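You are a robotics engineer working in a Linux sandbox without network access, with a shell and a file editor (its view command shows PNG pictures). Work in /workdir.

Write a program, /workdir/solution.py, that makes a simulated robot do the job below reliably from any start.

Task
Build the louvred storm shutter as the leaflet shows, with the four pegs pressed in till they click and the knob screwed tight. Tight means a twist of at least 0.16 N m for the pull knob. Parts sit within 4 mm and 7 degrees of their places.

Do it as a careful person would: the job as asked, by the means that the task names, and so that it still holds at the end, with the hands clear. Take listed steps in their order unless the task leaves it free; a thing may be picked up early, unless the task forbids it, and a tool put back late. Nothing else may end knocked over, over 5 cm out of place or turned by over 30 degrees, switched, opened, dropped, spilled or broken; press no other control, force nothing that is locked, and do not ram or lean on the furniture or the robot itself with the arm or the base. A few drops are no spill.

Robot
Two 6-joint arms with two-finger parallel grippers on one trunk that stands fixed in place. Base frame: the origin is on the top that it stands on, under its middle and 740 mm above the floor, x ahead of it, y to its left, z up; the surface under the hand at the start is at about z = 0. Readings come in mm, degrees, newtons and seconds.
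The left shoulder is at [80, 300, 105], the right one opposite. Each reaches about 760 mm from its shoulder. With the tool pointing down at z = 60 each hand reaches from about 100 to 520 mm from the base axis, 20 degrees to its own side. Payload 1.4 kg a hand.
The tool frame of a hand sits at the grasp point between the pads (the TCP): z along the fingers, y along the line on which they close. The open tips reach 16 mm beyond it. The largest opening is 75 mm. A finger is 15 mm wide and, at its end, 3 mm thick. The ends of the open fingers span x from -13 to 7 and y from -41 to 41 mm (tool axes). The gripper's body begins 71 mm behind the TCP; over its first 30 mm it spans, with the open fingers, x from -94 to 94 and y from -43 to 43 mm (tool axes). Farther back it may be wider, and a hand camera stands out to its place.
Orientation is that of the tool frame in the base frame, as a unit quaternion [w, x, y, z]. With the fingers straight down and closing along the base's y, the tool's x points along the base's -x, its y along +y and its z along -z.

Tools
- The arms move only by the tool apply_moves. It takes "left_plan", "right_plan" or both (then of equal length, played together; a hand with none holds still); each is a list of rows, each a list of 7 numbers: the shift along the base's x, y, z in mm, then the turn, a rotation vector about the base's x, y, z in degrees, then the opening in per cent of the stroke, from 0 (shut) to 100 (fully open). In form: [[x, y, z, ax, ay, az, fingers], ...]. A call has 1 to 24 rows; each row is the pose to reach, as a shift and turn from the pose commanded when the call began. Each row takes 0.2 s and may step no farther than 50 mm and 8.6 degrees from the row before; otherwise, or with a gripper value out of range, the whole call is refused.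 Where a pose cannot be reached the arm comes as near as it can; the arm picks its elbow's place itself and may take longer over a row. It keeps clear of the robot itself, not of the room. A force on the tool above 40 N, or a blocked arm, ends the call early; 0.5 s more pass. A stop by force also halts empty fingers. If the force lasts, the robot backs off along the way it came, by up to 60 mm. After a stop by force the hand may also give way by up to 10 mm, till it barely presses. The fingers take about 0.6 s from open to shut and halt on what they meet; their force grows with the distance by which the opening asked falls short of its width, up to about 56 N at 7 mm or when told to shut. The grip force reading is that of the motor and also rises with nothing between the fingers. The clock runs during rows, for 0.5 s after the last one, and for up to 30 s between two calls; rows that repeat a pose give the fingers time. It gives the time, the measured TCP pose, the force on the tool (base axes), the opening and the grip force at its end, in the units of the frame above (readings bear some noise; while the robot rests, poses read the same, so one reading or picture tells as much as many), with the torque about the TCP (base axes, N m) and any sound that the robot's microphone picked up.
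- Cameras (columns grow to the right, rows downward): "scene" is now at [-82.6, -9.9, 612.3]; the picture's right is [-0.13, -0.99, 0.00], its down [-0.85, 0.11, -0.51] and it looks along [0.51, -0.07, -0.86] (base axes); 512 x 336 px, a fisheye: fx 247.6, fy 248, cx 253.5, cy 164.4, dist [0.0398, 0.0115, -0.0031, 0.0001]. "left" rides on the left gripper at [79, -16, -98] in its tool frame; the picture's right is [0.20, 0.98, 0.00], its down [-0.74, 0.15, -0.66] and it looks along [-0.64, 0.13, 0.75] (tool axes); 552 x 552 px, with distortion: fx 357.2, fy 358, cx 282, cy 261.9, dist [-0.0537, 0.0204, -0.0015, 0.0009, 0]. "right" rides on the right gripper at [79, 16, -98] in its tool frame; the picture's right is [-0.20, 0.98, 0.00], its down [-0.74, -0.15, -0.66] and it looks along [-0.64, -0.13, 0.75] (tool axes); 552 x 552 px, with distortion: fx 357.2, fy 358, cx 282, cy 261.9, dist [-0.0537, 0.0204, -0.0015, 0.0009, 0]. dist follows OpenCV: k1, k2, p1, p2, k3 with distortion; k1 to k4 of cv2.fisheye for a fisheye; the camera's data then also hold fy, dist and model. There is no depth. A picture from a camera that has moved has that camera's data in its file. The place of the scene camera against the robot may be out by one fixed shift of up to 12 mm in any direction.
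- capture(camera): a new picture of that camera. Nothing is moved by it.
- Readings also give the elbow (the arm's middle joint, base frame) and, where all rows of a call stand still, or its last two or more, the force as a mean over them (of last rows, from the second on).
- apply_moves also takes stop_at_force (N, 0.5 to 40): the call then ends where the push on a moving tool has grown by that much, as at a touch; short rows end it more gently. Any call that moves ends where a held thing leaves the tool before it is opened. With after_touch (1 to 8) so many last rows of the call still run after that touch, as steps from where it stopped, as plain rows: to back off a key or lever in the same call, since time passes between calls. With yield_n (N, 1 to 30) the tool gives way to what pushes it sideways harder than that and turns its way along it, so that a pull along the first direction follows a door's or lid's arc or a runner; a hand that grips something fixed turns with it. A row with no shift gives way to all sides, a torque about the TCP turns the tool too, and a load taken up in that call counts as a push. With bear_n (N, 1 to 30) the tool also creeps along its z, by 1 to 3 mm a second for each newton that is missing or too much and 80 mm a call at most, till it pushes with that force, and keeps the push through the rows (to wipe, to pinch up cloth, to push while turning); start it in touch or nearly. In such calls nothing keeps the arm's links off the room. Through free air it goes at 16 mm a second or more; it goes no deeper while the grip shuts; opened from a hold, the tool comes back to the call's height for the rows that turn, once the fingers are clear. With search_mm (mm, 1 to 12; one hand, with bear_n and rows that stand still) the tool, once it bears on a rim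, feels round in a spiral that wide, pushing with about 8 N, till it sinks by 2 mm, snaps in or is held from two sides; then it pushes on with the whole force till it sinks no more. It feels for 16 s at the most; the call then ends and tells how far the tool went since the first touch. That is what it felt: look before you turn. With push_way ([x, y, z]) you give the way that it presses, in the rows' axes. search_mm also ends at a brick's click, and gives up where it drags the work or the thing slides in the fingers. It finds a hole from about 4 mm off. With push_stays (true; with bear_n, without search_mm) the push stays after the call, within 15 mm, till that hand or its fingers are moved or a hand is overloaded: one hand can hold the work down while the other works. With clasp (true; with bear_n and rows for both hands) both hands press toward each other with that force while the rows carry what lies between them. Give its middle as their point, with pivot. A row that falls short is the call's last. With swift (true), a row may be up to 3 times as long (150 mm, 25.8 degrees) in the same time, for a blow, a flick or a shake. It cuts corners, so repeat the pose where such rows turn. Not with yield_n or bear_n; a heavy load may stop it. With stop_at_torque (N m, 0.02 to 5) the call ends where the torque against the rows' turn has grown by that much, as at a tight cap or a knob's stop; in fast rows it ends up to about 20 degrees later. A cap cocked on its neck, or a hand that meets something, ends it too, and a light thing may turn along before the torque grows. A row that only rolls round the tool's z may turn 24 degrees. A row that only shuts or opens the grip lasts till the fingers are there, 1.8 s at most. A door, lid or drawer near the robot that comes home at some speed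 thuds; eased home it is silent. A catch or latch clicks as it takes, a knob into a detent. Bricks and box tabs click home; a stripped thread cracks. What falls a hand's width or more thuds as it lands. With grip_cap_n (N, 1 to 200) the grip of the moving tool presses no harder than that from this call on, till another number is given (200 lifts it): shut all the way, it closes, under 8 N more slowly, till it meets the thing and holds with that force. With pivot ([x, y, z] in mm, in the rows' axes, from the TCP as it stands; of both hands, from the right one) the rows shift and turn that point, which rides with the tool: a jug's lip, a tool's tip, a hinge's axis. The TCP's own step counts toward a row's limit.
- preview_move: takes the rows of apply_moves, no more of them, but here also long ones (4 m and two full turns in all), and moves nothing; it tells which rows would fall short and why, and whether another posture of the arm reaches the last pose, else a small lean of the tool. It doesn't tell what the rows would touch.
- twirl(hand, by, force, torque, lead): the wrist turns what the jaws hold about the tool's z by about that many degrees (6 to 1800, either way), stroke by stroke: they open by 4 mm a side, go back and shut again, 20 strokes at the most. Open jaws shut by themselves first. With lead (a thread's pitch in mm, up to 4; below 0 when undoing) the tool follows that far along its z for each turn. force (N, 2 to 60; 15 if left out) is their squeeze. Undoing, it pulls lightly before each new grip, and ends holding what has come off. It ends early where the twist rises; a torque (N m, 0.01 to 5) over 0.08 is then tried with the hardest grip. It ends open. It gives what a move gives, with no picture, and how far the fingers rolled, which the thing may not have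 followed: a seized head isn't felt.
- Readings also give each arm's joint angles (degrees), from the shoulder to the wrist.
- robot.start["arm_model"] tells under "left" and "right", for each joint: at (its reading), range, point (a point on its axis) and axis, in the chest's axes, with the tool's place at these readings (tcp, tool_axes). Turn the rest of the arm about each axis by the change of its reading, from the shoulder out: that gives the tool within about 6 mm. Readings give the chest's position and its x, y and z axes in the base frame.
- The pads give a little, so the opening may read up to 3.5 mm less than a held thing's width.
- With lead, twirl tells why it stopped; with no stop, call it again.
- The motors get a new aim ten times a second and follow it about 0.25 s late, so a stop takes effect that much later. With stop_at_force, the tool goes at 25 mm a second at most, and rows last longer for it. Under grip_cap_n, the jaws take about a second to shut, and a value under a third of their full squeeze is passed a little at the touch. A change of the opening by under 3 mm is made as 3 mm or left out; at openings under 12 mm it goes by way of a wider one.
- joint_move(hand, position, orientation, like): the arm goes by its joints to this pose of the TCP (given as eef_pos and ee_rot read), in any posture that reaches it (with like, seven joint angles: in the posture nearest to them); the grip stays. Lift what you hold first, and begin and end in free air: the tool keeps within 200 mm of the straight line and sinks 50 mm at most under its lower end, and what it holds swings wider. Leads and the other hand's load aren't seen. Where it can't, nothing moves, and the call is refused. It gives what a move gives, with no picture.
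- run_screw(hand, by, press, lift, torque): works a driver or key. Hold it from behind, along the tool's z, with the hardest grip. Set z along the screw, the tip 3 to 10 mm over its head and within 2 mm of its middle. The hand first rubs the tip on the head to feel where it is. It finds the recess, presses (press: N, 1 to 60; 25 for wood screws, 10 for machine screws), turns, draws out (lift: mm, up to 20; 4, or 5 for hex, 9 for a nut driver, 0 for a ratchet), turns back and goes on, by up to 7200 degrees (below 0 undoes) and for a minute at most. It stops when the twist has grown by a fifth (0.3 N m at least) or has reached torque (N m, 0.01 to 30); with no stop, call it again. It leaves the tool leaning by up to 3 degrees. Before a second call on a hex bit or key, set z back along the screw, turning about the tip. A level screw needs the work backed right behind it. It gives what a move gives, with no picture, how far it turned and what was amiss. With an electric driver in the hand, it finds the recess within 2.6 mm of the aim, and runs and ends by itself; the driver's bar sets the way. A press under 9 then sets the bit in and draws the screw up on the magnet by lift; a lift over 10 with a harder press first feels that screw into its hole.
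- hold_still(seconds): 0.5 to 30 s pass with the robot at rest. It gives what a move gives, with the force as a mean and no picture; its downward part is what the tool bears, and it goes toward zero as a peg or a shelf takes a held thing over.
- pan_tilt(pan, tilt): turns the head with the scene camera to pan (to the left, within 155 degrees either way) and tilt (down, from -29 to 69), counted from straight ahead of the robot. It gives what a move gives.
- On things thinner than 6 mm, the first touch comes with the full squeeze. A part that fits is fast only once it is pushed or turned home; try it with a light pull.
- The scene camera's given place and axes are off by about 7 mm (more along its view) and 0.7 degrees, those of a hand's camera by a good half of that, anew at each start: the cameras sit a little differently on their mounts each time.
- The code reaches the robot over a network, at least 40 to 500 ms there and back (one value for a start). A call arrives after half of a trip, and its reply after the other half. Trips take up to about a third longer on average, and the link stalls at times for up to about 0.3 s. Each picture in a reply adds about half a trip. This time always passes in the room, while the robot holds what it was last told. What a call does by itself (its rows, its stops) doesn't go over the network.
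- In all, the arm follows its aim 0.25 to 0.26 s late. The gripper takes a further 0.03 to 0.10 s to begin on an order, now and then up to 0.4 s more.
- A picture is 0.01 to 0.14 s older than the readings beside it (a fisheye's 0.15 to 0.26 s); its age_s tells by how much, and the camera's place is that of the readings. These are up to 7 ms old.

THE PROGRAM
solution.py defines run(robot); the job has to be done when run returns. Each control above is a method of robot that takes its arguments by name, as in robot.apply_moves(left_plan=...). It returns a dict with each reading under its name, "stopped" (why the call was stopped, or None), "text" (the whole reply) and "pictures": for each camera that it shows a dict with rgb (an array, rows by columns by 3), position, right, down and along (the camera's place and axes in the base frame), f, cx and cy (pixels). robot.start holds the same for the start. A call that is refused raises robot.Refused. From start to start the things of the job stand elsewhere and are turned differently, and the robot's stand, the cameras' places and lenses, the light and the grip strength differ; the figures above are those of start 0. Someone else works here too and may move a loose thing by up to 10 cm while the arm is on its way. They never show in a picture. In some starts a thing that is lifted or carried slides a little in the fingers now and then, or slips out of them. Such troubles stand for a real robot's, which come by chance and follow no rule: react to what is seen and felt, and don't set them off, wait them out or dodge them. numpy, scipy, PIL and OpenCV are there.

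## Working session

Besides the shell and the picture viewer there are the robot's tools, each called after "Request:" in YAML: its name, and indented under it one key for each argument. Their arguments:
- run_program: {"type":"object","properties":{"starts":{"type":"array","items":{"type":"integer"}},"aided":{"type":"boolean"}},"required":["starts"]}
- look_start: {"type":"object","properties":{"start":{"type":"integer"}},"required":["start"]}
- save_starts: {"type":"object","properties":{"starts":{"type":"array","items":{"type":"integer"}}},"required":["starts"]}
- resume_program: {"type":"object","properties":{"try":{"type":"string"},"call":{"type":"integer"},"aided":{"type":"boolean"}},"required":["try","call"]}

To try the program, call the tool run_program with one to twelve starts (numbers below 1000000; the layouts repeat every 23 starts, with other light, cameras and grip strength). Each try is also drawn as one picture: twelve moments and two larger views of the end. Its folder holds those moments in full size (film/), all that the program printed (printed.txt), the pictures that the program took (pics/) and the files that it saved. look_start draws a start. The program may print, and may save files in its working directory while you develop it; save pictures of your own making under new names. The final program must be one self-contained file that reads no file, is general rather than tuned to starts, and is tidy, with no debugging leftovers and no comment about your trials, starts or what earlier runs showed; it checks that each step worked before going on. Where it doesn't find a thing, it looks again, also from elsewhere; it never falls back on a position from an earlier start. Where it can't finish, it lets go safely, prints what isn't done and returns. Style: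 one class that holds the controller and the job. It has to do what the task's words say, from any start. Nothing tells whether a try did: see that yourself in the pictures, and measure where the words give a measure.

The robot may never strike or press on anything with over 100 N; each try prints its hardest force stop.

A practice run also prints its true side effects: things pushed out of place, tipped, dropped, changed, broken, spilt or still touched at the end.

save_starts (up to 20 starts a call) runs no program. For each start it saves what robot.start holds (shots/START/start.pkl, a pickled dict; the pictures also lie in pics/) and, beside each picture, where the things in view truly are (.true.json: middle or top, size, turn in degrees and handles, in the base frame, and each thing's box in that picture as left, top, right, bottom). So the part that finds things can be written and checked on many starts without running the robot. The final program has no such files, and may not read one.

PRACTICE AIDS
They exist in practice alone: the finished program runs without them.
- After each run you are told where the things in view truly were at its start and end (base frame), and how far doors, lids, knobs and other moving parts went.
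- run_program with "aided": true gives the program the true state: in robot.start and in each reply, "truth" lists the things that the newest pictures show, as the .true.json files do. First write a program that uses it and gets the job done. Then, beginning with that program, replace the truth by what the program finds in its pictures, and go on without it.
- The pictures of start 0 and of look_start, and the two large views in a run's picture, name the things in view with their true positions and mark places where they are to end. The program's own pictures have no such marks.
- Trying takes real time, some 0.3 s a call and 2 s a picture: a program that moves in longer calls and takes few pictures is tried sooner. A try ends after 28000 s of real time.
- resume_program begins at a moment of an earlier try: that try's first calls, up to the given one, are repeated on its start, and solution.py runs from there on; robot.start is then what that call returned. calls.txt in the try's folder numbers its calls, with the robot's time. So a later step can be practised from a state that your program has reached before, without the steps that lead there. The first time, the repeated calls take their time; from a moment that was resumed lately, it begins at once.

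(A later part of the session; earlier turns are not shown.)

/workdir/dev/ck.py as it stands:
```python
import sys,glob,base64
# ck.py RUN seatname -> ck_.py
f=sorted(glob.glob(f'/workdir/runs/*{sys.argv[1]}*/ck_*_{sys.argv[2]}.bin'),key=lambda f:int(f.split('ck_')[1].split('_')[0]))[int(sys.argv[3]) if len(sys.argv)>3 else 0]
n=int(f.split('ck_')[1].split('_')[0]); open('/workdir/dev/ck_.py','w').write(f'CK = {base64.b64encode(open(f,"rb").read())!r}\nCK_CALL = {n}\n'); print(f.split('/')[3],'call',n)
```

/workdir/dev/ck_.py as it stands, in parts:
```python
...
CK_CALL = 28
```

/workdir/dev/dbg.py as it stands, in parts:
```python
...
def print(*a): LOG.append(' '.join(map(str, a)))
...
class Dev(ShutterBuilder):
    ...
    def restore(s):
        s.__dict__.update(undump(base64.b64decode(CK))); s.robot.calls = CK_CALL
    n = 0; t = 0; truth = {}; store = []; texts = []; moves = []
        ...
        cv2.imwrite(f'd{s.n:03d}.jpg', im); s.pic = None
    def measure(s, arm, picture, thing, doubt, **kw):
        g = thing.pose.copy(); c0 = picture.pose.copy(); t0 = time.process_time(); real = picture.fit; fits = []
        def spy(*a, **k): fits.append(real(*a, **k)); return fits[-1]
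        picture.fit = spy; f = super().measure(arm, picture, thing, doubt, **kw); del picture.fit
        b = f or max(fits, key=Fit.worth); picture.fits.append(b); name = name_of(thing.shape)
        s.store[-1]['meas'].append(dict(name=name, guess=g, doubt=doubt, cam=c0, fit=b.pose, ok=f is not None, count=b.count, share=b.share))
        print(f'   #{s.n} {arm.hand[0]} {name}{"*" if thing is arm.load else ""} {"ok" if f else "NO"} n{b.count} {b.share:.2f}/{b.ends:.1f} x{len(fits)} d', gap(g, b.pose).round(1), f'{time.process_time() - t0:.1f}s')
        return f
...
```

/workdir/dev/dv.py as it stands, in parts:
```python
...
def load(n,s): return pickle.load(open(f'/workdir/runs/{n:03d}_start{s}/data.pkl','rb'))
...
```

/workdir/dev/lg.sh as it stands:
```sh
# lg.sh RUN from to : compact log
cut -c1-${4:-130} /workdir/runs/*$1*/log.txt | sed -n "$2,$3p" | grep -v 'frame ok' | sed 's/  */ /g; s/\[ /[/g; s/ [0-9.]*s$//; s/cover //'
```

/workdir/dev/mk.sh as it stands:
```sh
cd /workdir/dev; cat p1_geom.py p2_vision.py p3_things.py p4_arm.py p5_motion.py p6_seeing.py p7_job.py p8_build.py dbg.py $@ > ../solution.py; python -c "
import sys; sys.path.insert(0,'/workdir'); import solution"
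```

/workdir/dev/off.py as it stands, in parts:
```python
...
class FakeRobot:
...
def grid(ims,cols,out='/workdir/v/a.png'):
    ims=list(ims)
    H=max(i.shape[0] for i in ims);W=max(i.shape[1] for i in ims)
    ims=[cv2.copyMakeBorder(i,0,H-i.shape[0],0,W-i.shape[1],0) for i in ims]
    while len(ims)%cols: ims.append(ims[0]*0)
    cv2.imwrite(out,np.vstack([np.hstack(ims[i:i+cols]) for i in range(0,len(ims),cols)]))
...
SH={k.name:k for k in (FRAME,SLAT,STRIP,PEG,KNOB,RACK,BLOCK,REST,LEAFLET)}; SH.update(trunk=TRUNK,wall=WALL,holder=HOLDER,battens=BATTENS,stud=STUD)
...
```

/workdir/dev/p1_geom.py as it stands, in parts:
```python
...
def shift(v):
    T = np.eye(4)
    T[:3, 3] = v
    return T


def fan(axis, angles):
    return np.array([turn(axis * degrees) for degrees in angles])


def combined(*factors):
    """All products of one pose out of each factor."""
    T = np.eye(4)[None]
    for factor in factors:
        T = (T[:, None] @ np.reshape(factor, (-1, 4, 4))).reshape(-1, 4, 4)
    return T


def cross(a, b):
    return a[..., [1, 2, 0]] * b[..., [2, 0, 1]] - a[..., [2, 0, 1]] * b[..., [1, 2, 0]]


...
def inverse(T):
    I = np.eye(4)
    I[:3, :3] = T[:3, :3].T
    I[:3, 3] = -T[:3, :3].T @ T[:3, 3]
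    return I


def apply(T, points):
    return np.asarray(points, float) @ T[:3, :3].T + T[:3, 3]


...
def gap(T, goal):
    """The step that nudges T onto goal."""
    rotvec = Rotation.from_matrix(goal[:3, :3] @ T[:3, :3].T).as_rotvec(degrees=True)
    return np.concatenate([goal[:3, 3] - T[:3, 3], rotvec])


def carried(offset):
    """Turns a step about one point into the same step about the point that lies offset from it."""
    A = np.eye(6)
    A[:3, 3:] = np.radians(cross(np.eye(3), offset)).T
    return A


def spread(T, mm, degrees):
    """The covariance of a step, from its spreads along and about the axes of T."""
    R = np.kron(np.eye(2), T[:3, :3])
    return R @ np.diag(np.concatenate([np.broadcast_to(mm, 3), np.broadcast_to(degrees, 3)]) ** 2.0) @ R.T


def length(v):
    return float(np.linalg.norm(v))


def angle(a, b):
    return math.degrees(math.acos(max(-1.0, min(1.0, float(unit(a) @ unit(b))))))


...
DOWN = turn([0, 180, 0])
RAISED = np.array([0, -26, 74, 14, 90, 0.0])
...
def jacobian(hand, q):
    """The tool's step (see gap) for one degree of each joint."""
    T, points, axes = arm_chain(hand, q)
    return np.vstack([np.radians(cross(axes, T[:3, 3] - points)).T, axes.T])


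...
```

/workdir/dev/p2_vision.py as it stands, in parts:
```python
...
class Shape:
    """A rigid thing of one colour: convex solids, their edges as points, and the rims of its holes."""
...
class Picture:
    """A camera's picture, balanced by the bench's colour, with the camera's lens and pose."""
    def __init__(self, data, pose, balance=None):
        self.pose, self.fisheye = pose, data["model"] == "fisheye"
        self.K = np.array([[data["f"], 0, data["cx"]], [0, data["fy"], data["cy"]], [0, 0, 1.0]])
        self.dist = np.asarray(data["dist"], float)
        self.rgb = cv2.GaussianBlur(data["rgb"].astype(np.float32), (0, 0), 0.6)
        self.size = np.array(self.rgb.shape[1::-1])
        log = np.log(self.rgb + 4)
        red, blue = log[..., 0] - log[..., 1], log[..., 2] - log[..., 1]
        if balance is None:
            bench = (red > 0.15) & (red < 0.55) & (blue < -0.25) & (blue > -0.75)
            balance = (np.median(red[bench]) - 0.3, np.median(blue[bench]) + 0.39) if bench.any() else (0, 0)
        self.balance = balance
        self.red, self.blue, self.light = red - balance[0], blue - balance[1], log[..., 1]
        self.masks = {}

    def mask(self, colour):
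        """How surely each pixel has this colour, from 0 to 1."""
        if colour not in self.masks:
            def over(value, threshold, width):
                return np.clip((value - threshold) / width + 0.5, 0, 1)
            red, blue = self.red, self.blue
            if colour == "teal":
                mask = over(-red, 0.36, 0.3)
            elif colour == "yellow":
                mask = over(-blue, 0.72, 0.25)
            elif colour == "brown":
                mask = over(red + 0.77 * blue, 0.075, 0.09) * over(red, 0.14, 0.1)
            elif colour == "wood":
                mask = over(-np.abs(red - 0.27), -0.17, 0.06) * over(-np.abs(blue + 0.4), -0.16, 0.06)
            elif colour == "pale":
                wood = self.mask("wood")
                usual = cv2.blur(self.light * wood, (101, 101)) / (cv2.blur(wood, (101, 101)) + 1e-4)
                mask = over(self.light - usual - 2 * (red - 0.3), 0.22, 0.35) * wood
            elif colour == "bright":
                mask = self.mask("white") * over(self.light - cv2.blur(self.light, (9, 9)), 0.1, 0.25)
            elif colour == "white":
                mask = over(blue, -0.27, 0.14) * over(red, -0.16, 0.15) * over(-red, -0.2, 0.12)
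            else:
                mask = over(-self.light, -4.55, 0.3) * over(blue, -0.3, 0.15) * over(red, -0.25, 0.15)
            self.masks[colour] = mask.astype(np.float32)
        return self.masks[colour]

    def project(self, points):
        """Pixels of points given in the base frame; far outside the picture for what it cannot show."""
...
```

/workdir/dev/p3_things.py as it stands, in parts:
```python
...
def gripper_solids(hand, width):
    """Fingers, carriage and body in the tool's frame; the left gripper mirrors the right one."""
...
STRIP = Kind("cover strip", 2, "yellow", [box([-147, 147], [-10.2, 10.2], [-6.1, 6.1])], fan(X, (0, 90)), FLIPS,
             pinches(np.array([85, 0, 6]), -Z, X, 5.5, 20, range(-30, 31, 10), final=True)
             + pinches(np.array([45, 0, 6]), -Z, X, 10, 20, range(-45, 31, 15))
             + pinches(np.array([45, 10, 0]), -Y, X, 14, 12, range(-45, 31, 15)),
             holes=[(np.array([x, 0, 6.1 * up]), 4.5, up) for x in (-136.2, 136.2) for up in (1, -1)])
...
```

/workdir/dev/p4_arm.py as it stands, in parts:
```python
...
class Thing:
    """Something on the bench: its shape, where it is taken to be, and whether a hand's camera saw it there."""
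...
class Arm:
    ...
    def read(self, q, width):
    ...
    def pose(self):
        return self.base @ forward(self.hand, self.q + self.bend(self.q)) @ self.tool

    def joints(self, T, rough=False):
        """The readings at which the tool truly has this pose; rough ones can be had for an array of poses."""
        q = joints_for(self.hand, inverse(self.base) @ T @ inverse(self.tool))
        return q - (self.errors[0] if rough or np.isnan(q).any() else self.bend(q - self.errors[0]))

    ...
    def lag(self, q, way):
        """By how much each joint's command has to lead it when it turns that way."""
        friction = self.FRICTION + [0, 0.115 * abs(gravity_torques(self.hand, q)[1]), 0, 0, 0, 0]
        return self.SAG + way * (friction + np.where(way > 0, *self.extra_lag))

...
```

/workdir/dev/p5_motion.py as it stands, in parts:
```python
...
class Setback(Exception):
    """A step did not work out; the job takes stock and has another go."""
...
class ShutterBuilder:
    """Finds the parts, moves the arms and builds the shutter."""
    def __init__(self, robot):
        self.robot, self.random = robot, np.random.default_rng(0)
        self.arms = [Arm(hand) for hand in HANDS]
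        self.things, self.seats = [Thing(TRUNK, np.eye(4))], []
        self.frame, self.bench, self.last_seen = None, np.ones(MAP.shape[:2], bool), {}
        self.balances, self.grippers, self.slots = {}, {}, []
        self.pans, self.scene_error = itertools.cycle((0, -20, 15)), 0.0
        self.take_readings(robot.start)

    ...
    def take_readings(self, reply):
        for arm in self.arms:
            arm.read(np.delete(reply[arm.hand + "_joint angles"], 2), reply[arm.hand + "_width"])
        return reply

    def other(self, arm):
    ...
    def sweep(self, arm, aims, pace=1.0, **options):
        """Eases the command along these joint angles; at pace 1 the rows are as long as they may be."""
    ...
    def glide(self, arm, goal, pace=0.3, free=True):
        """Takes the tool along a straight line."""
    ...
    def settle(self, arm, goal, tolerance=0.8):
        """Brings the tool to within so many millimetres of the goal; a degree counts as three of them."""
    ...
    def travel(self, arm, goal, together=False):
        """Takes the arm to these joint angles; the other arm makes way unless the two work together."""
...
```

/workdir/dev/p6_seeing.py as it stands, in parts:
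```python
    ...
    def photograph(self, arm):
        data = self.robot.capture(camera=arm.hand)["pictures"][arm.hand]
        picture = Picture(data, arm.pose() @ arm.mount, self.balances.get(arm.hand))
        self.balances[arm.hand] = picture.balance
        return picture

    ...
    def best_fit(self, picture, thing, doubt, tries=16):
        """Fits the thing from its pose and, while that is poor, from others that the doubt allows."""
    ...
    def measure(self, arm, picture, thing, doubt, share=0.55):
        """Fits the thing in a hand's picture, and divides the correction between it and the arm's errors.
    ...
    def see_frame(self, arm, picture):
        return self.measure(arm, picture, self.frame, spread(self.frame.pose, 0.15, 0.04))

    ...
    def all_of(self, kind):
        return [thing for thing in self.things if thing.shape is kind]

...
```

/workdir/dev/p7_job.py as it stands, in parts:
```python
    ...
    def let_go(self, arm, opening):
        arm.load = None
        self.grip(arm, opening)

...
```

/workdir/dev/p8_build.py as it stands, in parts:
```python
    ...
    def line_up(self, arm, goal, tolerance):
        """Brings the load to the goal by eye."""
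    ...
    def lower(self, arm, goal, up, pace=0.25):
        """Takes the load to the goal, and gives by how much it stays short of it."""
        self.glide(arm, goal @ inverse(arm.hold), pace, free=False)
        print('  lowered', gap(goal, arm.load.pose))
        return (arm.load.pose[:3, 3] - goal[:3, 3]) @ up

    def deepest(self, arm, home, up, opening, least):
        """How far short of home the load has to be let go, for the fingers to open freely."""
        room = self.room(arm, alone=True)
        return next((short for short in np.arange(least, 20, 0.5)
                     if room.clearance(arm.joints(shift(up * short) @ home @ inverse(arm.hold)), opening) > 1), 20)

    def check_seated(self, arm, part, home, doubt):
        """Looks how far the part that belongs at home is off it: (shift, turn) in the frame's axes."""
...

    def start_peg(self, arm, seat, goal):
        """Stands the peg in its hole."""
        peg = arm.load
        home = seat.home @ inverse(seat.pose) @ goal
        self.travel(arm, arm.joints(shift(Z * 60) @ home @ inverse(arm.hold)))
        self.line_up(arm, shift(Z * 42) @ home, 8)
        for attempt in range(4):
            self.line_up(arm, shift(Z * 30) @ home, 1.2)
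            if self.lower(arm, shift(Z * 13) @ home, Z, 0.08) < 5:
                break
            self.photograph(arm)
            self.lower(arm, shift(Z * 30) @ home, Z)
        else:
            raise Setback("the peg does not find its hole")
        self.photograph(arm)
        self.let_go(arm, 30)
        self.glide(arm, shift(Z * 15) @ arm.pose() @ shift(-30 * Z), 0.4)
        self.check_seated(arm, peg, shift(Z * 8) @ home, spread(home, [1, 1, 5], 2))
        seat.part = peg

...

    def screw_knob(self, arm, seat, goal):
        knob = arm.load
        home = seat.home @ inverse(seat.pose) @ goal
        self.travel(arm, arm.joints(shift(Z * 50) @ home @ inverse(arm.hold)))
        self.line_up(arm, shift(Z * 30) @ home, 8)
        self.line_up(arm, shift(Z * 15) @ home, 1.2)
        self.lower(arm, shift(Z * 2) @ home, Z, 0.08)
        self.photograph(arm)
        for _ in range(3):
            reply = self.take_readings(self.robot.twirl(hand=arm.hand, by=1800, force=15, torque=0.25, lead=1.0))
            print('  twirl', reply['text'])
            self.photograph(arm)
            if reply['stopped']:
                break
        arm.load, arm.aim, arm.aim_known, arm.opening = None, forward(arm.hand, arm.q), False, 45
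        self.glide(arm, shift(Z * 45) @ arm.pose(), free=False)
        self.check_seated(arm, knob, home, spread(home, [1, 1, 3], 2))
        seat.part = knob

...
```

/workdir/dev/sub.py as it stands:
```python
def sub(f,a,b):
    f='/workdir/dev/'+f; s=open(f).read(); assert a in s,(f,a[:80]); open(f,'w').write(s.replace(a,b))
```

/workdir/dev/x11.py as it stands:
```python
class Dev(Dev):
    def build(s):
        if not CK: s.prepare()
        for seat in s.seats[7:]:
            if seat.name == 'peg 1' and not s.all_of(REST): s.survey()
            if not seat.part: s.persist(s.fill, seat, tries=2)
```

```bash
cd /workdir/dev; cat sub.py; python - <<'EOF'
import re
s=open('p8_build.py').read()
a=s.index('    def start_peg'); b=s.index('    def screw_knob')
new='''    def strip_offset(self, arm, home):
        """By how much the strip's hole lies beside the frame's hole under this peg."""
        strip = min(self.all_of(STRIP), key=lambda strip: length(strip.pose[:3, 3] - home[:3, 3]))
        self.measure(arm, self.photograph(arm), strip, spread(strip.pose, [0.7, 0.7, 0.2], [0.2, 0.05, 0.2]))
        holes = apply(strip.pose, np.outer([-136.2, 136.2], X))
        return min((holes - home[:3, 3]) * [1, 1, 0], key=length)

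    def start_peg(self, arm, seat, goal):
        """Feeds the peg through the strip's hole, pecking round if need be, and stands it in the frame's."""
        peg, home = arm.load, seat.home @ inverse(seat.pose) @ goal
        self.travel(arm, arm.joints(shift(Z * 60) @ home @ inverse(arm.hold)))
        self.line_up(arm, shift(Z * 42) @ home, 8)
        offset, across = self.strip_offset(arm, home), arm.pose()[:3, 1] * [1, 1, 0]
        print('  offset', offset)
        for ahead, aside in ((0, 0), (2.3, 0), (-2.3, 0), (0, 2), (0, -2), (4.6, 0), (-4.6, 0)):
            aim = shift(ahead * cross(across, Z) + aside * across) @ home
            self.line_up(arm, shift(offset + Z * 30) @ aim, 1.2)
            if self.lower(arm, shift(offset + Z * 15) @ aim, Z, 0.08) < 4.5:
                break
            self.lower(arm, shift(offset + Z * 28) @ aim, Z)
        else:
            raise Setback("the peg does not find its hole")
        self.settle(arm, shift(Z * 15) @ aim @ inverse(arm.hold), 0.8)
        self.lower(arm, shift(Z * self.deepest(arm, home, Z, 24, 8)) @ aim, Z, 0.08)
        self.clicked = False
        self.let_go(arm, 28)
        self.glide(arm, shift(Z * 15) @ arm.pose() @ shift(-30 * Z), 0.4)
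        self.check_seated(arm, peg, shift(Z * 8) @ home, spread(home, [1, 1, 4], 2))
        seat.part = peg

    def press_peg(self, seat):
        """Presses on the peg's head with shut fingertips, harder and harder till it clicks."""
        peg, top, options = seat.part, seat.home[:3, 3] + 8 * Z, []
        tools = combined(shift(top), fan(Z, range(0, 360, 15)), fan(Y, (-10, -20, -30, -40)), DOWN, shift([-6, 0, -15]))
        for arm in self.arms:
            room = self.room(arm, [peg], alone=True)
            for T in tools:
                effort = self.effort(arm, room, T, [35 * (Z - T[:3, 2] / 2)], 0)
                if effort < math.inf:
                    levers = (carried(top - T[:3, 3]) @ jacobian(arm.hand, arm.joints(T)))[2]
                    options.append((effort + 2 * np.abs(levers[3:]).sum() + angle(T[:3, 2], -Z) / 10, len(options), arm, T, levers))
        if not options:
            raise Setback("no hand can press the peg")
        arm, T, levers = min(options)[2:]
        print('  press with', arm.hand, min(options)[0], angle(T[:3, 2], -Z), levers)
        above = shift(35 * (Z - T[:3, 2] / 2)) @ T
        arm.opening = 30
        self.travel(arm, arm.joints(above))
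        picture = self.photograph(arm)
        self.see_frame(arm, picture)
        self.measure(arm, picture, peg, spread(peg.pose, [1, 1, 4], 2))
        proud = max(peg.pose[2, 3] - seat.home[2, 3], 0)
        print('  proud', proud, gap(seat.home, peg.pose))
        arm.opening = 0
        self.glide(arm, shift(Z * (proud + 12)) @ T)
        self.settle(arm, shift(Z * (proud + 5)) @ T)
        self.glide(arm, T, 0.1, free=False)
        q = arm.joints(T)
        for newtons in range(5, 36, 5):
            if self.clicked:
                break
            lead = np.degrees(-newtons * np.degrees(levers) / 1000 / arm.STIFFNESS)
            reply = self.sweep(arm, [q + arm.lag(q, np.sign(lead) * (np.abs(lead) > 0.3)) + lead], 0.2)
            print('  press', newtons, gap(T, arm.pose()), reply[arm.hand + '_wrist_force'])
        self.sweep(arm, [q], 0.3)
        self.glide(arm, shift(Z * 20) @ T, free=False)
        arm.opening = 30
        self.glide(arm, above, free=False)
        self.check_seated(arm, peg, seat.home, spread(seat.home, [0.5, 0.5, 2], 1))

    def fit_peg(self, arm, seat, goal):
        self.start_peg(arm, seat, goal)
        self.press_peg(seat)

'''
open('p8_build.py','w').write(s[:a]+new+s[b:])
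EOF
python - <<'EOF'
import sys; sys.path.insert(0,'/workdir/dev')
from sub import sub
sub('/workdir/dev/p5_motion.py','''reply[arm.hand + "_width"])
        return reply''','''reply[arm.hand + "_width"])
        self.clicked |= "snap" in reply["text"] or "click" in reply["text"]
        return reply''')
sub('/workdir/dev/p5_motion.py','''self.pans, self.scene_error = itertools.cycle((0, -20, 15)), 0.0''','''self.pans, self.scene_error, self.clicked = itertools.cycle((0, -20, 15)), 0.0, False''')
EOF
python ck.py 024 peg2 0; sh mk.sh ck_.py x11.py
```

```text
def sub(f,a,b):
    f='/workdir/dev/'+f; s=open(f).read(); assert a in s,(f,a[:80]); open(f,'w').write(s.replace(a,b))
024_start16 call 202Traceback (most recent call last):
  File "<stdin>", line 3, in <module>
  File "/workdir/dev/sub.py", line 2, in sub
    f='/workdir/dev/'+f; s=open(f).read(); assert a in s,(f,a[:80]); open(f,'w').write(s.replace(a,b))
                           ~~~~^^^
FileNotFoundError: [Errno 2] No such file or directory: '/workdir/dev//workdir/dev/p5_motion.py'
```

```bash
cd /workdir/dev; python - <<'EOF'
from sub import sub
sub('p5_motion.py','''reply[arm.hand + "_width"])
        return reply''','''reply[arm.hand + "_width"])
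        self.clicked |= "snap" in reply["text"] or "click" in reply["text"]
        return reply''')
sub('p5_motion.py','''self.pans, self.scene_error = itertools.cycle((0, -20, 15)), 0.0''','''self.pans, self.scene_error, self.clicked = itertools.cycle((0, -20, 15)), 0.0, False''')
EOF
sh mk.sh ck_.py x11.py
```

```text
(no output)
```

Request:
resume_program:
  try: "024_start16"
  call: 202

```text
start 16: the program ran to its end; ended at 875 s after 243 calls; force stops 0; side effects: none; picture: runs/025_start16/film.png
truly, at the start (base frame, mm): louvre slat middle [369.0, 521.0, 29.0], turned -114.0 degrees; louvre slat middle [356.0, 492.0, 29.0], turned -114.0 degrees; louvre slat middle [344.0, 464.0, 29.0], turned -114.0 degrees; louvre slat middle [331.0, 436.0, 29.0], turned -114.0 degrees; louvre slat middle [318.0, 407.0, 29.0], turned -114.0 degrees; louvre slat middle [306.0, 379.0, 29.0], turned -114.0 degrees; louvre slat middle [293.0, 351.0, 29.0], turned -114.0 degrees; cover strip middle [286.0, -169.0, 20.0], turned -3.0 degrees; cover strip middle [283.0, -223.0, 20.0], turned -3.0 degrees; shutter peg middle [261.0, -411.0, 8.0], turned 129.0 degrees; shutter peg middle [495.0, -276.0, 8.0], turned -51.0 degrees; shutter peg middle [432.0, -320.0, 8.0], turned -15.0 degrees; shutter peg middle [468.0, -95.0, 8.0], turned 154.0 degrees; pull knob middle [487.0, -390.0, 14.0], turned 19.0 degrees; peg block middle [293.0, -295.0, 11.0], turned -90.0 degrees; bead rest middle [285.0, -196.0, 7.0], turned -93.0 degrees
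truly, at the end (base frame, mm): louvre slat middle [369.0, 521.0, 29.0], turned -114.0 degrees; louvre slat middle [356.0, 492.0, 29.0], turned -114.0 degrees; louvre slat middle [344.0, 464.0, 29.0], turned -114.0 degrees; louvre slat middle [331.0, 436.0, 29.0], turned -114.0 degrees; louvre slat middle [318.0, 407.0, 29.0], turned -114.0 degrees; louvre slat middle [306.0, 379.0, 29.0], turned -114.0 degrees; louvre slat middle [293.0, 351.0, 29.0], turned -114.0 degrees; cover strip middle [402.0, 91.0, 48.0], turned 90.0 degrees; cover strip middle [224.0, 91.0, 48.0], turned 90.0 degrees; shutter peg middle [290.0, -412.0, 7.0], turned -40.0 degrees; shutter peg middle [402.0, 227.0, 48.0], turned -120.0 degrees; shutter peg middle [222.0, 228.0, 60.0], turned -16.0 degrees; pull knob middle [487.0, -390.0, 14.0], turned 19.0 degrees; peg block middle [293.0, -295.0, 11.0], turned -90.0 degrees; bead rest middle [285.0, -196.0, 7.0], turned -93.0 degrees; shutter frame middle [313.0, 91.0, 30.0], turned -90.0 degrees
peg 2 t447 call202
peg 3 t566 call268
SETBACK the peg is not in its seat
peg 3 t822 call421
END t 874.3
```

```bash
cd /workdir/dev; sh lg.sh 025 1 140 120 | grep -v "miss"; tail -5 ../runs/025_start16/log.txt
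```

```text
peg 2 t447 call202
 plan @[495. -280.]>R2>@[411. -42.] t447
 #43 r peg ok n60 0.88/0.9 x1 d [-0.4 0.3 -1.4 3.2 3.7 -0.8]
 #44 r peg ok n51 0.93/0.9 x1 d [0.7 0.2 -0. -0.4 -0.5 -0.1]
 #45 r peg* ok n30 0.77/0.8 x4 d [0.3 0.1 0.9 -0.5 0.6 0.1]
 plan @[496. -281.]>Rh>@[411. -42.] t463
 #46 r peg* ok n30 0.81/0.7 x1 d [-0. 0.2 0.3 -0.3 -0.4 -0. ]
 #47 r peg* ok n25 0.76/0.7 x4 d [-0.1 0.1 0.2 -0.1 -0.1 -0. ]
 #48 r strip ok n107 0.84/0.0 x9 d [-0. -0.5 -1. -0.1 0. -0.2]
 offset [-0.62 -0.91 -0. ]
 #49 r peg* ok n25 0.76/0.7 x4 d [0. 0. 0.1 0. 0. 0. ]
 #50 r peg* ok n34 0.83/0.8 x4 d [0.2 -0.1 -0.4 -0.1 -0.2 0. ]
 lowered [0.66 0.29 -1.93 0.1 -0.22 -0.08]
 lowered [0.38 0.51 2.25 -0.13 -0.06 -0.04]
 #51 r peg ok n41 0.89/0.8 x1 d [0.7 -0.3 1.3 0. -0.6 0. ]
 seated [0.62 -0.26 1.26 0.04 -0.65 0.03]
 press with right 3.8610109246742583 19.999999999999993 [0. -7.07 -4.86 -0.46 -0.02 0. ]
 #52 r peg ok n48 0.87/0.9 x1 d [0.1 0.6 1.3 0. 0. -0. ]
 proud 10.592072334202498 [0.72 0.28 10.59 -0.81 -0.31 150.02]
 press 5 [0.64 0.61 6.57 0.43 -0.5 0.28] [0.9, 1.6, 10.0]
 press 10 [-0.38 0.47 3.76 0.07 -0.15 0.35] [-1.7, -2.1, 12.2]
 TEXT 558.3 ['heard: snap']
 press 15 [-0.72 -0.74 -0.49 -0.33 0.42 0.24] [0.0, 0.8, 18.8]
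 #53 r peg ok n44 0.83/0.9 x1 d [0.3 -0.1 0.2 -0.1 -0.1 -0. ]
 seated [0.23 -0.14 0.19 -0.14 -0.15 -0.02]
peg 3 t566 call268
 plan @[471. -102.]>R2>@[231. 230.] t566
 #54 r peg ok n61 0.91/0.9 x1 d [0.5 0.4 -0.5 -1.2 -2.8 -0.4]
 #55 r peg ok n57 0.97/1.0 x1 d [0.3 0.1 -0.4 0.5 0.5 0.2]
 #56 r peg* ok n30 0.75/0.6 x4 d [0.3 0.5 0.8 -0.7 0.3 0.1]
 plan @[468. -102.]>Rh>@[231. 230.] t590
 #57 r peg* ok n25 0.71/0.6 x4 d [-0.1 -0.1 0. 0.1 0.1 -0. ]
 #58 r peg* ok n25 0.74/0.6 x4 d [-0.1 0. -0.2 0.1 0.1 -0. ]
 #59 r strip ok n38 0.76/0.4 x10 d [0.1 0.3 0.1 0. -0. 0.1]
 offset [1.91 -0.8 -0. ]
 #60 r peg* ok n23 0.68/0.6 x4 d [0.1 -0.1 -0. -0. -0. 0. ]
 #61 r peg* ok n26 0.65/0.5 x4 d [0.1 -0. 0.1 -0.1 -0. 0. ]
 #62 r peg* ok n21 0.62/0.5 x4 d [-0.1 0.1 -0.2 0.1 0.1 -0. ]
 #63 r peg* ok n23 0.68/0.6 x4 d [-0.1 0.1 -0.5 0.1 0. -0. ]
 lowered [0.8 1.44 4.64 0.46 0.01 -0.2 ]
 lowered [0.16 -0.01 -7.23 -0.4 0.31 -0.2 ]
 #64 r peg* ok n21 0.64/0.6 x4 d [0. 0.1 -0.2 -0. -0. -0. ]
 #65 r peg* ok n21 0.64/0.6 x4 d [-0. -0. 0. -0. -0. -0.]
 lowered [0.63 2.26 10.69 1.3 -0.6 0.16]
 lowered [-1.13 -0.65 -2.31 -0.3 0.3 0.1 ]
 #66 r peg* ok n23 0.70/0.6 x4 d [0. -0. 0.2 -0.1 -0. 0. ]
 #67 r peg* ok n23 0.70/0.6 x4 d [-0. 0. -0.2 -0. -0. 0. ]
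 lowered [0.43 1.57 9.69 1.05 -0.36 0.19]
 lowered [0.75 2.14 -2.81 0.83 -0.07 -0.06]
 #68 r peg* ok n28 0.68/0.5 x4 d [-0. -0.1 -0.1 -0.1 -0.1 0. ]
 #69 r peg* ok n22 0.69/0.6 x4 d [0. -0. 0.2 -0.1 -0.1 -0. ]
 #70 r peg* ok n23 0.68/0.6 x4 d [0. 0. -0.1 -0.1 -0.1 -0. ]
 #71 r peg* ok n22 0.69/0.6 x4 d [0. -0. 0.2 -0. -0. 0. ]
 #72 r peg* ok n25 0.62/0.5 x4 d [0. 0. -0.1 -0. 0. 0. ]
 lowered [0.86 1.15 9.6 1.01 0.66 -0. ]
 lowered [2.52 -0.5 -0.77 0.28 0.39 -0.18]
 #73 r peg* ok n22 0.69/0.7 x4 d [-0.1 0.1 -0.3 0. 0. -0. ]
 #74 r peg* ok n22 0.69/0.6 x4 d [-0. 0. -0.1 -0. -0. 0. ]
 #75 r peg* ok n24 0.62/0.5 x4 d [0. -0. 0. -0. -0. -0.]
 lowered [-0.4 0.53 1. 0.03 0.26 0.01]
 lowered [-0.85 1.11 4.3 0.72 0.22 0.02]
 #76 r peg NO n5 0.11/0.0 x6 d [-0. 0.2 0.6 -0. 0. -0. ]
SETBACK the peg is not in its seat
peg 3 t822 call421
 look_at [231. 230. 69.] peg
 forget peg [231. 230. 69.]
 #77 l peg ok n12 0.92/0.9 x7 d [-4.4 0.2 -0. -0.1 -2.6 -0. ]
 plan @[279. -418.]>R10>@[340. -422.]>R1>@[231. 230.] t834
 #78 r peg ok n87 0.76/0.8 x7 d [-0.2 -0.2 0.3 -0.6 -2.1 0.4]
 #79 r peg ok n91 0.76/0.8 x3 d [0.7 -0.4 0.2 -0.6 0.2 -0.2]
 #80 r peg* ok n70 0.79/0.9 x4 d [0.8 -1.2 1. -0.1 -0. 0.1]
 plan @[279. -419.]>Rh>@[282. -414.]>R1>@[231. 230.] t860
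 #81 r peg* ok n67 0.75/0.8 x4 d [-0.1 0. 0.1 -0. -0. 0. ]
 ~~~~~~~~~~~~^^^^^^
 File "solution.py", line 1753, in fill
 arm, goal = self.fetch(seat)
 ~~~~~~~~~~^^^^^^
 File "solution.py", line 1546, in fetch
 self.put_down(holder, chain[2])
 ~~~~~~~~~~~~~^^^^^^^^^^^^^^^^^^
 File "solution.py", line 1501, in put_down
 self.measure(arm, self.photograph(arm), part, part.doubt(3), 0.7)
 ~~~~~~~~~~~~^^^^^^^^^^^^^^^^^^^^^^^^^^^^^^^^^^^^^^^^^^^^^^^^^^^^^
TypeError: Dev.measure() takes 5 positional arguments but 6 were given

END t 874.3
    self.measure(arm, self.photograph(arm), part, part.doubt(3), 0.7)
    ~~~~~~~~~~~~^^^^^^^^^^^^^^^^^^^^^^^^^^^^^^^^^^^^^^^^^^^^^^^^^^^^^
TypeError: Dev.measure() takes 5 positional arguments but 6 were given

END t 874.3
```

```bash
cd /workdir/dev; cat ds.py; python ds.py 025 59,63,64,75,76,77 3 0.8
```

```text
import sys,glob,cv2,numpy as np
# ds.py RUN[_startS] n1,n2,.. cols scale
run=glob.glob(f'/workdir/runs/*{sys.argv[1]}*')[0]
ns=[]
for a in sys.argv[2].split(','):
    a=[int(x) for x in a.split('-')]; ns+=range(a[0],a[-1]+1)
k=float(sys.argv[4]) if len(sys.argv)>4 else .6; cols=int(sys.argv[3]) if len(sys.argv)>3 else 3
ims=[cv2.resize(cv2.imread(f'{run}/d{n:03d}.jpg'),None,fx=k,fy=k,interpolation=cv2.INTER_AREA) for n in ns]
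H=max(i.shape[0] for i in ims);W=max(i.shape[1] for i in ims)
ims=[cv2.copyMakeBorder(i,0,H-i.shape[0],0,W-i.shape[1],0) for i in ims]
while len(ims)%cols: ims.append(ims[0]*0)
cv2.imwrite('/workdir/v/a.png',np.vstack([np.hstack(ims[i:i+cols]) for i in range(0,len(ims),cols)]))
```

View /workdir/v/a.png

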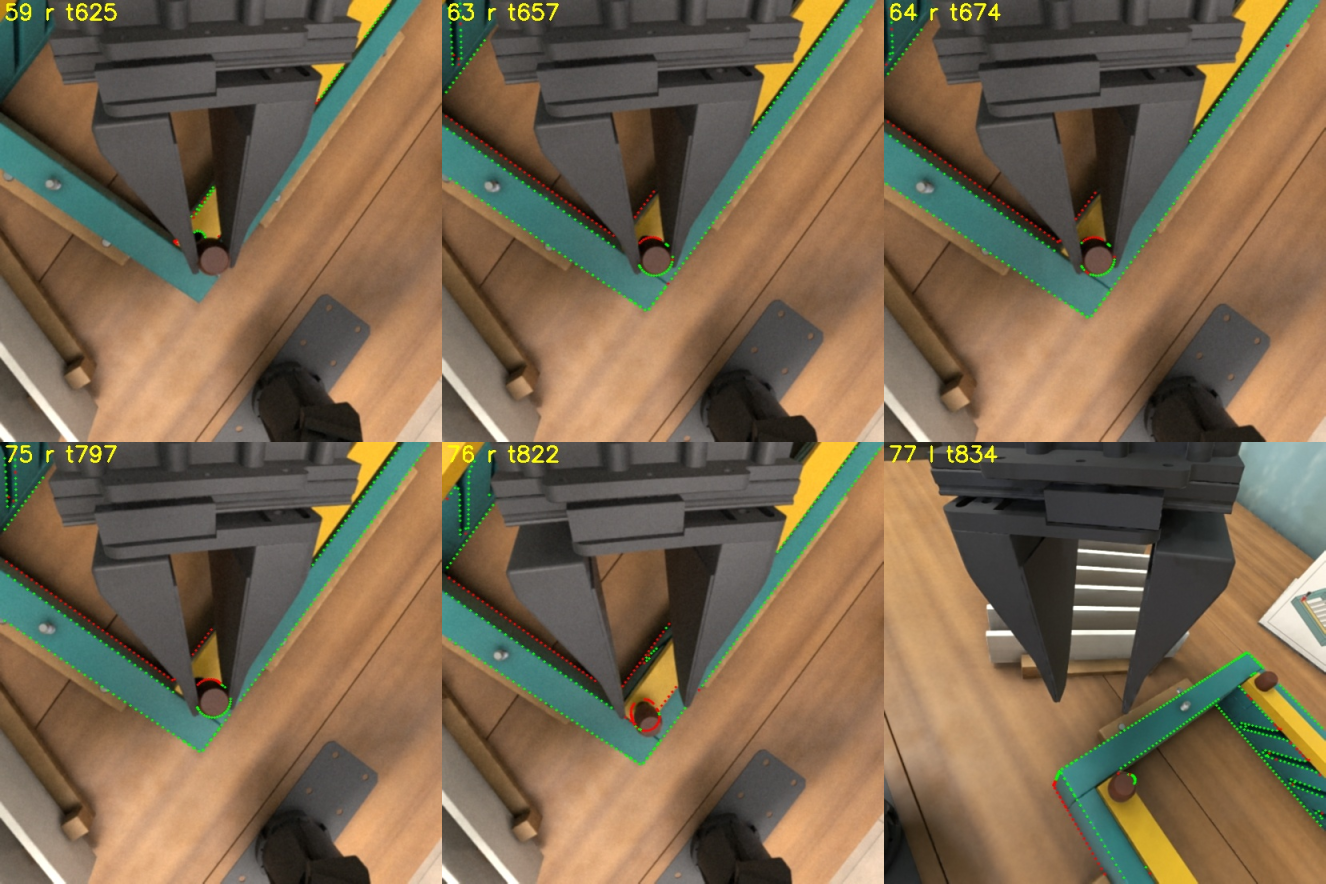

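```bash
cd /workdir/dev; python - <<'EOF'
import cv2,numpy as np
ims=[]
for n in (59,63,64,75,76):
    im=cv2.imread(f'/workdir/runs/025_start16/d{n:03d}.jpg'); ims.append(cv2.resize(im[250:400,200:330],None,fx=2.4,fy=2.4,interpolation=cv2.INTER_CUBIC))
import pickle
S={s['n']:s for s in pickle.load(open('/workdir/runs/025_start16/store.pkl','rb'))}
raw=[cv2.resize(np.clip(S[n]['data']['rgb'][::-1,::-1,::-1][250:400,200:330]*1.6,0,255).astype(np.uint8),None,fx=2.4,fy=2.4,interpolation=cv2.INTER_CUBIC) for n in (59,63,64,75,76)]
cv2.imwrite('/workdir/v/a.png',np.vstack([np.hstack(ims),np.hstack(raw)]))
EOF
grep -E "frame" ../runs/025_start16/log.txt | sed 's/  */ /g; s/\[ /[/g' | sed -n 8,16p | cut -c1-100; awk '$1>="t657" && $1<="t676"' ../runs/025_start16/moves.txt | sed 's/  */ /g' | cut -c1-170
```

```text
 #57 r frame ok n170 0.75/0.8 x2 d [0.9 2.2 0.9 0.4 -0.2 -0. ] 0.3s
 #58 r frame ok n191 0.81/0.9 x1 d [-0.6 0.5 0.3 0. 0. -0. ] 0.1s
 #60 r frame ok n188 0.79/0.9 x2 d [-0.2 0.1 0. -0. 0. -0. ] 0.2s
 #61 r frame ok n196 0.80/0.9 x1 d [-0.1 0.5 0.5 0.1 -0. -0. ] 0.1s
 #62 r frame ok n178 0.78/0.9 x2 d [-0.2 0.8 0.3 0.1 -0. 0. ] 0.2s
 #63 r frame ok n192 0.80/0.9 x2 d [0.1 0.3 0.7 0.1 -0. -0.1] 0.2s
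 #64 r frame ok n176 0.78/0.9 x2 d [0.1 0.6 0.1 0.1 -0.1 0. ] 0.2s
 #65 r frame ok n197 0.79/0.9 x2 d [-0.4 1.2 0.2 0.1 -0.1 0. ] 0.2s
 #66 r frame ok n193 0.80/0.9 x2 d [0.1 0.3 0.1 0.1 -0. -0. ] 0.2s
t657.2 r rows3 q[ 54.3 56.7 47.6 67.1 41.7 102.9] lead[-0.4 -2.2 0.3 -0.8 1.2 0.3] p[239.4 223.5 96.2] F[5.4, 8.0, -0.4] w14.3 
t659.8 r rows3 q[ 54.4 57.1 47.2 67.4 41.9 102.8] lead[-0.5 1.2 -0.9 1.5 1.2 -0.6] p[238.8 223.9 94. ] F[-5.9, -4.1, -0.4] w14.3 
t661.5 r rows4 q[ 54.3 56.9 47. 68.1 41.9 102.4] lead[-0.4 -2.2 -0.9 1.1 1.2 -0.3] p[238.8 222.4 95.4] F[1.7, 2.1, -3.5] w14.3 
t662.8 r rows2 q[ 54.3 56.9 47. 68. 41.8 102.6] lead[-0.4 -2.2 -0.9 -1.2 1.3 0.6] p[238.7 222.5 95.8] F[0.8, 1.8, -2.4] w14.3 
t664.2 r rows2 q[ 54.2 56.9 46.8 68. 41.8 102.6] lead[-0.3 -2.2 -0.7 -1.4 1.3 0.7] p[239.9 222.6 96.8] F[0.8, 0.8, -2.2] w14.3 
t665.5 r rows2 q[ 54.6 56.8 47. 67.8 42. 102.7] lead[ 0.3 -2.1 0.6 -1.3 1.1 0.7] p[240. 222.9 96.8] F[-0.4, -0.4, -0.8] w14.3 
t667.1 r rows3 q[ 54.6 56.6 47.3 67.4 41.9 103.1] lead[ 0.5 -1.9 0.4 -0.9 -1.2 0.3] p[240.5 223.3 97.3] F[7.5, 5.8, 0.5] w14.3 
t672.5 r rows22 q[ 54.7 57. 49.7 64.5 41.5 103. ] lead[ 0.4 1.6 1. -1.3 -0.9 -0.6] p[239.7 224.5 85.6] F[1.5, 0.2, 3.1] w14.3 
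t674.4 r rows5 q[ 54.7 57.3 48.5 66.4 41.9 102.9] lead[ 0.4 1.3 -1.8 2.1 1. -0.7] p[239.1 223.1 86.8] F[-6.7, -7.6, -2.6] w14.3 
```

View /workdir/v/a.png

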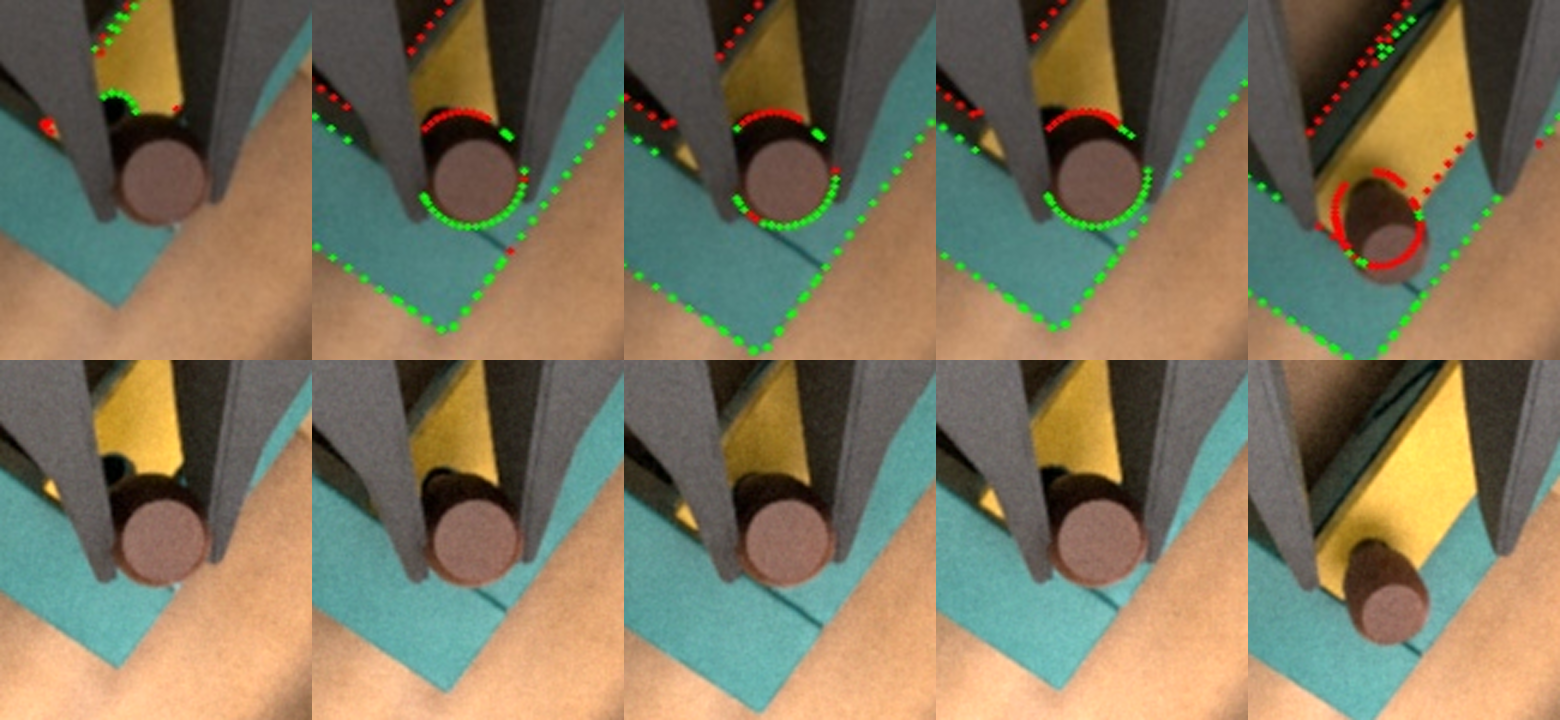

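```bash
cd /workdir/dev; cat t16.py; python - <<'EOF'
from off import *
S={s['n']:s for s in pickle.load(open('/workdir/runs/025_start16/store.pkl','rb'))}
s=S[76]; p=Picture(s['data'],s['pose'],s['balance'])
f=lambda a:a[::-1,::-1]
x=200+int((1375-1248)/2.4)
for y in range(318,372,3): print(y,f(p.rgb)[y,x].round(),round(f(p.red)[y,x],2),round(f(p.blue)[y,x],2),round(f(p.mask('brown'))[y,x],2))
print(f(p.rgb)[300,225],f(p.red)[300,225],f(p.blue)[300,225])
EOF
```

```text
from off import *
# t16 run  : replays the measurements of a run's pictures
run=glob.glob(f'/workdir/runs/*{sys.argv[1]}*')[0]; store=pickle.load(open(run+'/store.pkl','rb')); ims=[]
b=ShutterBuilder(FakeRobot(RAISED))
for e in store:
    if str(e['n']) not in sys.argv[2].split(','): continue
    for m in e['meas']:
        if m['name']!=sys.argv[3]: continue
        p=Picture(e['data'],m['cam'],e['balance']); arm=b.arms[e['hand']=='right']; t=Thing(SH[m['name']],m['guess'])
        b.screens=lambda p,t:[(Shape('dark',gripper_solids(e['hand'],round(e['width'])),2.),p.pose@inverse(inverse(e['tool'])@e['pose']))]
        arm.load=t; arm.hold=np.eye(4); arm.correct=lambda c:None; arm.pose=lambda:m['cam']@inverse(arm.mount)
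        t0=time.time(); f=b.measure(arm,p,t,m['doubt']+np.diag([1,1,1,.1,.1,.1]))
        print(e['n'],f and (f.count,round(f.share,2),round(f.ends,2),gap(m['guess'],f.pose)),round(time.time()-t0,1))
        im=np.clip(p.rgb[...,::-1]*1.2,0,255).astype(np.uint8).copy()
        if f:
            for x,g in zip(f.marks[0],f.marks[2]): cv2.circle(im,tuple(np.round(np.clip(x,-999,999)*8).astype(int).tolist()),8,(0,255,0) if g else (0,0,255),-1,cv2.LINE_AA,3)
        ims.append(cv2.resize(im[::-1,::-1],None,fx=.7,fy=.7,interpolation=cv2.INTER_AREA))
grid(ims,3)
318 [104.  78.  20.] 0.25 -1.23 0.0
321 [97. 73. 18.] 0.25 -1.26 0.0
324 [58. 42.  9.] 0.27 -1.24 0.0
327 [41. 27. 11.] 0.34 -0.7 0.0
330 [45. 27. 14.] 0.43 -0.54 0.0
333 [42. 24. 14.] 0.47 -0.43 1.0
336 [40. 26. 16.] 0.37 -0.41 0.32
339 [37. 21. 11.] 0.45 -0.48 0.61
342 [42. 24. 16.] 0.46 -0.35 1.0
345 [46. 28. 20.] 0.42 -0.26 1.0
348 [93. 69. 61.] 0.26 -0.1 1.0
351 [94. 69. 61.] 0.26 -0.11 1.0
354 [94. 69. 62.] 0.28 -0.09 1.0
357 [94. 68. 61.] 0.29 -0.08 1.0
360 [95. 70. 62.] 0.26 -0.11 1.0
363 [93. 68. 58.] 0.27 -0.12 1.0
366 [86. 69. 59.] 0.19 -0.14 0.58
369 [ 79. 107. 102.] -0.32 -0.02 0.0
[15.89 11.94  3.92] 0.19758779 -0.6823479
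```

```bash
cd /workdir/dev; python - <<'EOF'
from sub import sub
sub('p2_vision.py','''            balance = (np.median(red[bench]) - 0.3, np.median(blue[bench]) + 0.39) if bench.any() else (0, 0)
''','''            balance = (0, 0, 4.7)
            if bench.any():
                balance = np.median(red[bench]) - 0.3, np.median(blue[bench]) + 0.39, np.median(log[bench, 1])
''')
sub('p2_vision.py','''                mask = over(red + 0.77 * blue, 0.075, 0.09) * over(red, 0.14, 0.1)
''','''                shaded = over(self.balance[2] - self.light, 1.0, 0.3) * over(red, 0.3, 0.12) * over(blue, -0.75, 0.2)
                mask = np.maximum(over(red + 0.77 * blue, 0.075, 0.09) * over(red, 0.14, 0.1), shaded)
''')
sub('dbg.py','''def measure(s, arm, picture, thing, doubt, **kw):''','''def measure(s, arm, picture, thing, doubt, *aa, **kw):''')
sub('dbg.py','''super().measure(arm, picture, thing, doubt, **kw)''','''super().measure(arm, picture, thing, doubt, *aa, **kw)''')
sub('dbg.py','''s.robot.calls = CK_CALL''','''s.robot.calls = CK_CALL; s.balances = {k: v for k, v in s.balances.items() if len(v) == 3}''')
EOF
cat > t20.py <<'EOF'
from off import *
# t20 run name : replays all measurements of that kind with the present masks
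run=glob.glob(f'/workdir/runs/*{sys.argv[1]}*')[0]; store=pickle.load(open(run+'/store.pkl','rb')); ims=[]; bal={}
b=ShutterBuilder(FakeRobot(RAISED)); show=sys.argv[3].split(',')
for e in store:
    for m in e['meas']:
        if m['name']!=sys.argv[2]: continue
        p=Picture(e['data'],m['cam'],bal.get(e['hand'])); bal[e['hand']]=p.balance; t=Thing(SH[m['name']],m['guess'])
        b.screens=lambda p,t:[(Shape('dark',gripper_solids(e['hand'],round(e['width'])),2.),p.pose@inverse(inverse(e['tool'])@e['pose']))]
        f=b.best_fit(p,t,m['doubt']+np.diag([.3,.3,.3,.02,.02,.02]))
        print(e['n'],m['count'],round(m['share'],2),'->',f.count,round(f.share,2),gap(m['fit'],f.pose).round(1))
        if str(e['n']) in show:
            im=np.clip(p.rgb[...,::-1]*1.5,0,255).astype(np.uint8).copy(); c=p.project(f.pose[None,:3,3])[0].astype(int); c=np.clip(c,50,500)
            im=cv2.resize(im[c[1]-50:c[1]+50,c[0]-50:c[0]+50],None,fx=3,fy=3,interpolation=cv2.INTER_CUBIC)
            mk=cv2.resize((p.mask(t.shape.colour)*255).astype(np.uint8)[c[1]-50:c[1]+50,c[0]-50:c[0]+50],None,fx=3,fy=3)
            for x,g in zip(f.marks[0],f.marks[2]): cv2.circle(im,tuple(np.round((np.clip(x,-999,999)-c+50.5)*3*8).astype(int).tolist()),10,(0,255,0) if g else (0,0,255),-1,cv2.LINE_AA,3)
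            ims.append(np.vstack([im[::-1,::-1],np.dstack([mk]*3)[::-1,::-1]]))
grid(ims,5)
EOF
python t20.py 025 peg 43,51,63,76,79 | sed 's/  */ /g' | awk 'NR<12 || NR>28'
```

```text
43 60 0.88 -> 59 0.88 [-1.4 -0.9 1. 2.4 2.8 -0.1]
44 51 0.93 -> 51 0.93 [ 0. 0. 0. -0.2 -0.1 -0. ]
45 30 0.77 -> 31 0.79 [ 0.3 0.1 -0.1 0. -0. 0. ]
46 30 0.81 -> 36 0.97 [ 0.3 -0. -0.5 -0.2 -0.5 0. ]
47 25 0.76 -> 28 0.85 [ 0.3 -0. -0.8 -0.3 -0.6 0. ]
49 25 0.76 -> 29 0.88 [ 0.1 -0. -0.3 -0.2 -0.3 -0. ]
50 34 0.83 -> 27 0.84 [-0.1 0. 0.4 0.1 0.2 -0. ]
51 41 0.89 -> 41 0.77 [ 0. -0. -0.1 0. 0.1 0. ]
52 48 0.87 -> 49 0.58 [ 0. 0. -0. 0. 0. 0.]
53 44 0.83 -> 53 0.62 [ 0.1 0.1 -0.1 0.1 0.1 -0. ]
54 61 0.91 -> 61 0.91 [-0.3 -0.5 0.3 -0.1 0. -0. ]
73 22 0.69 -> 27 0.82 [-0.1 0.1 -0.3 0.1 0.1 -0. ]
74 22 0.69 -> 23 0.72 [-0. 0. -0.1 0.1 0.1 -0. ]
75 24 0.62 -> 27 0.77 [ 0. 0. -0.1 0. 0.1 0. ]
76 5 0.11 -> 5 0.09 [-0. -0.1 -0.2 0. -0. -0. ]
77 12 0.92 -> 34 0.32 [ 0.9 2.2 0. -1.8 2.6 0.8]
78 87 0.76 -> 88 0.77 [ 0. -0.1 -0.2 -0.2 0.2 -0. ]
79 91 0.76 -> 92 0.77 [ 0. -0. -0.1 0. 0.2 0.1]
80 70 0.79 -> 72 0.81 [ 0. -0.1 -0.1 -0.1 -0.1 -0. ]
81 67 0.75 -> 69 0.78 [-0. -0. -0.1 -0. 0. 0. ]
```

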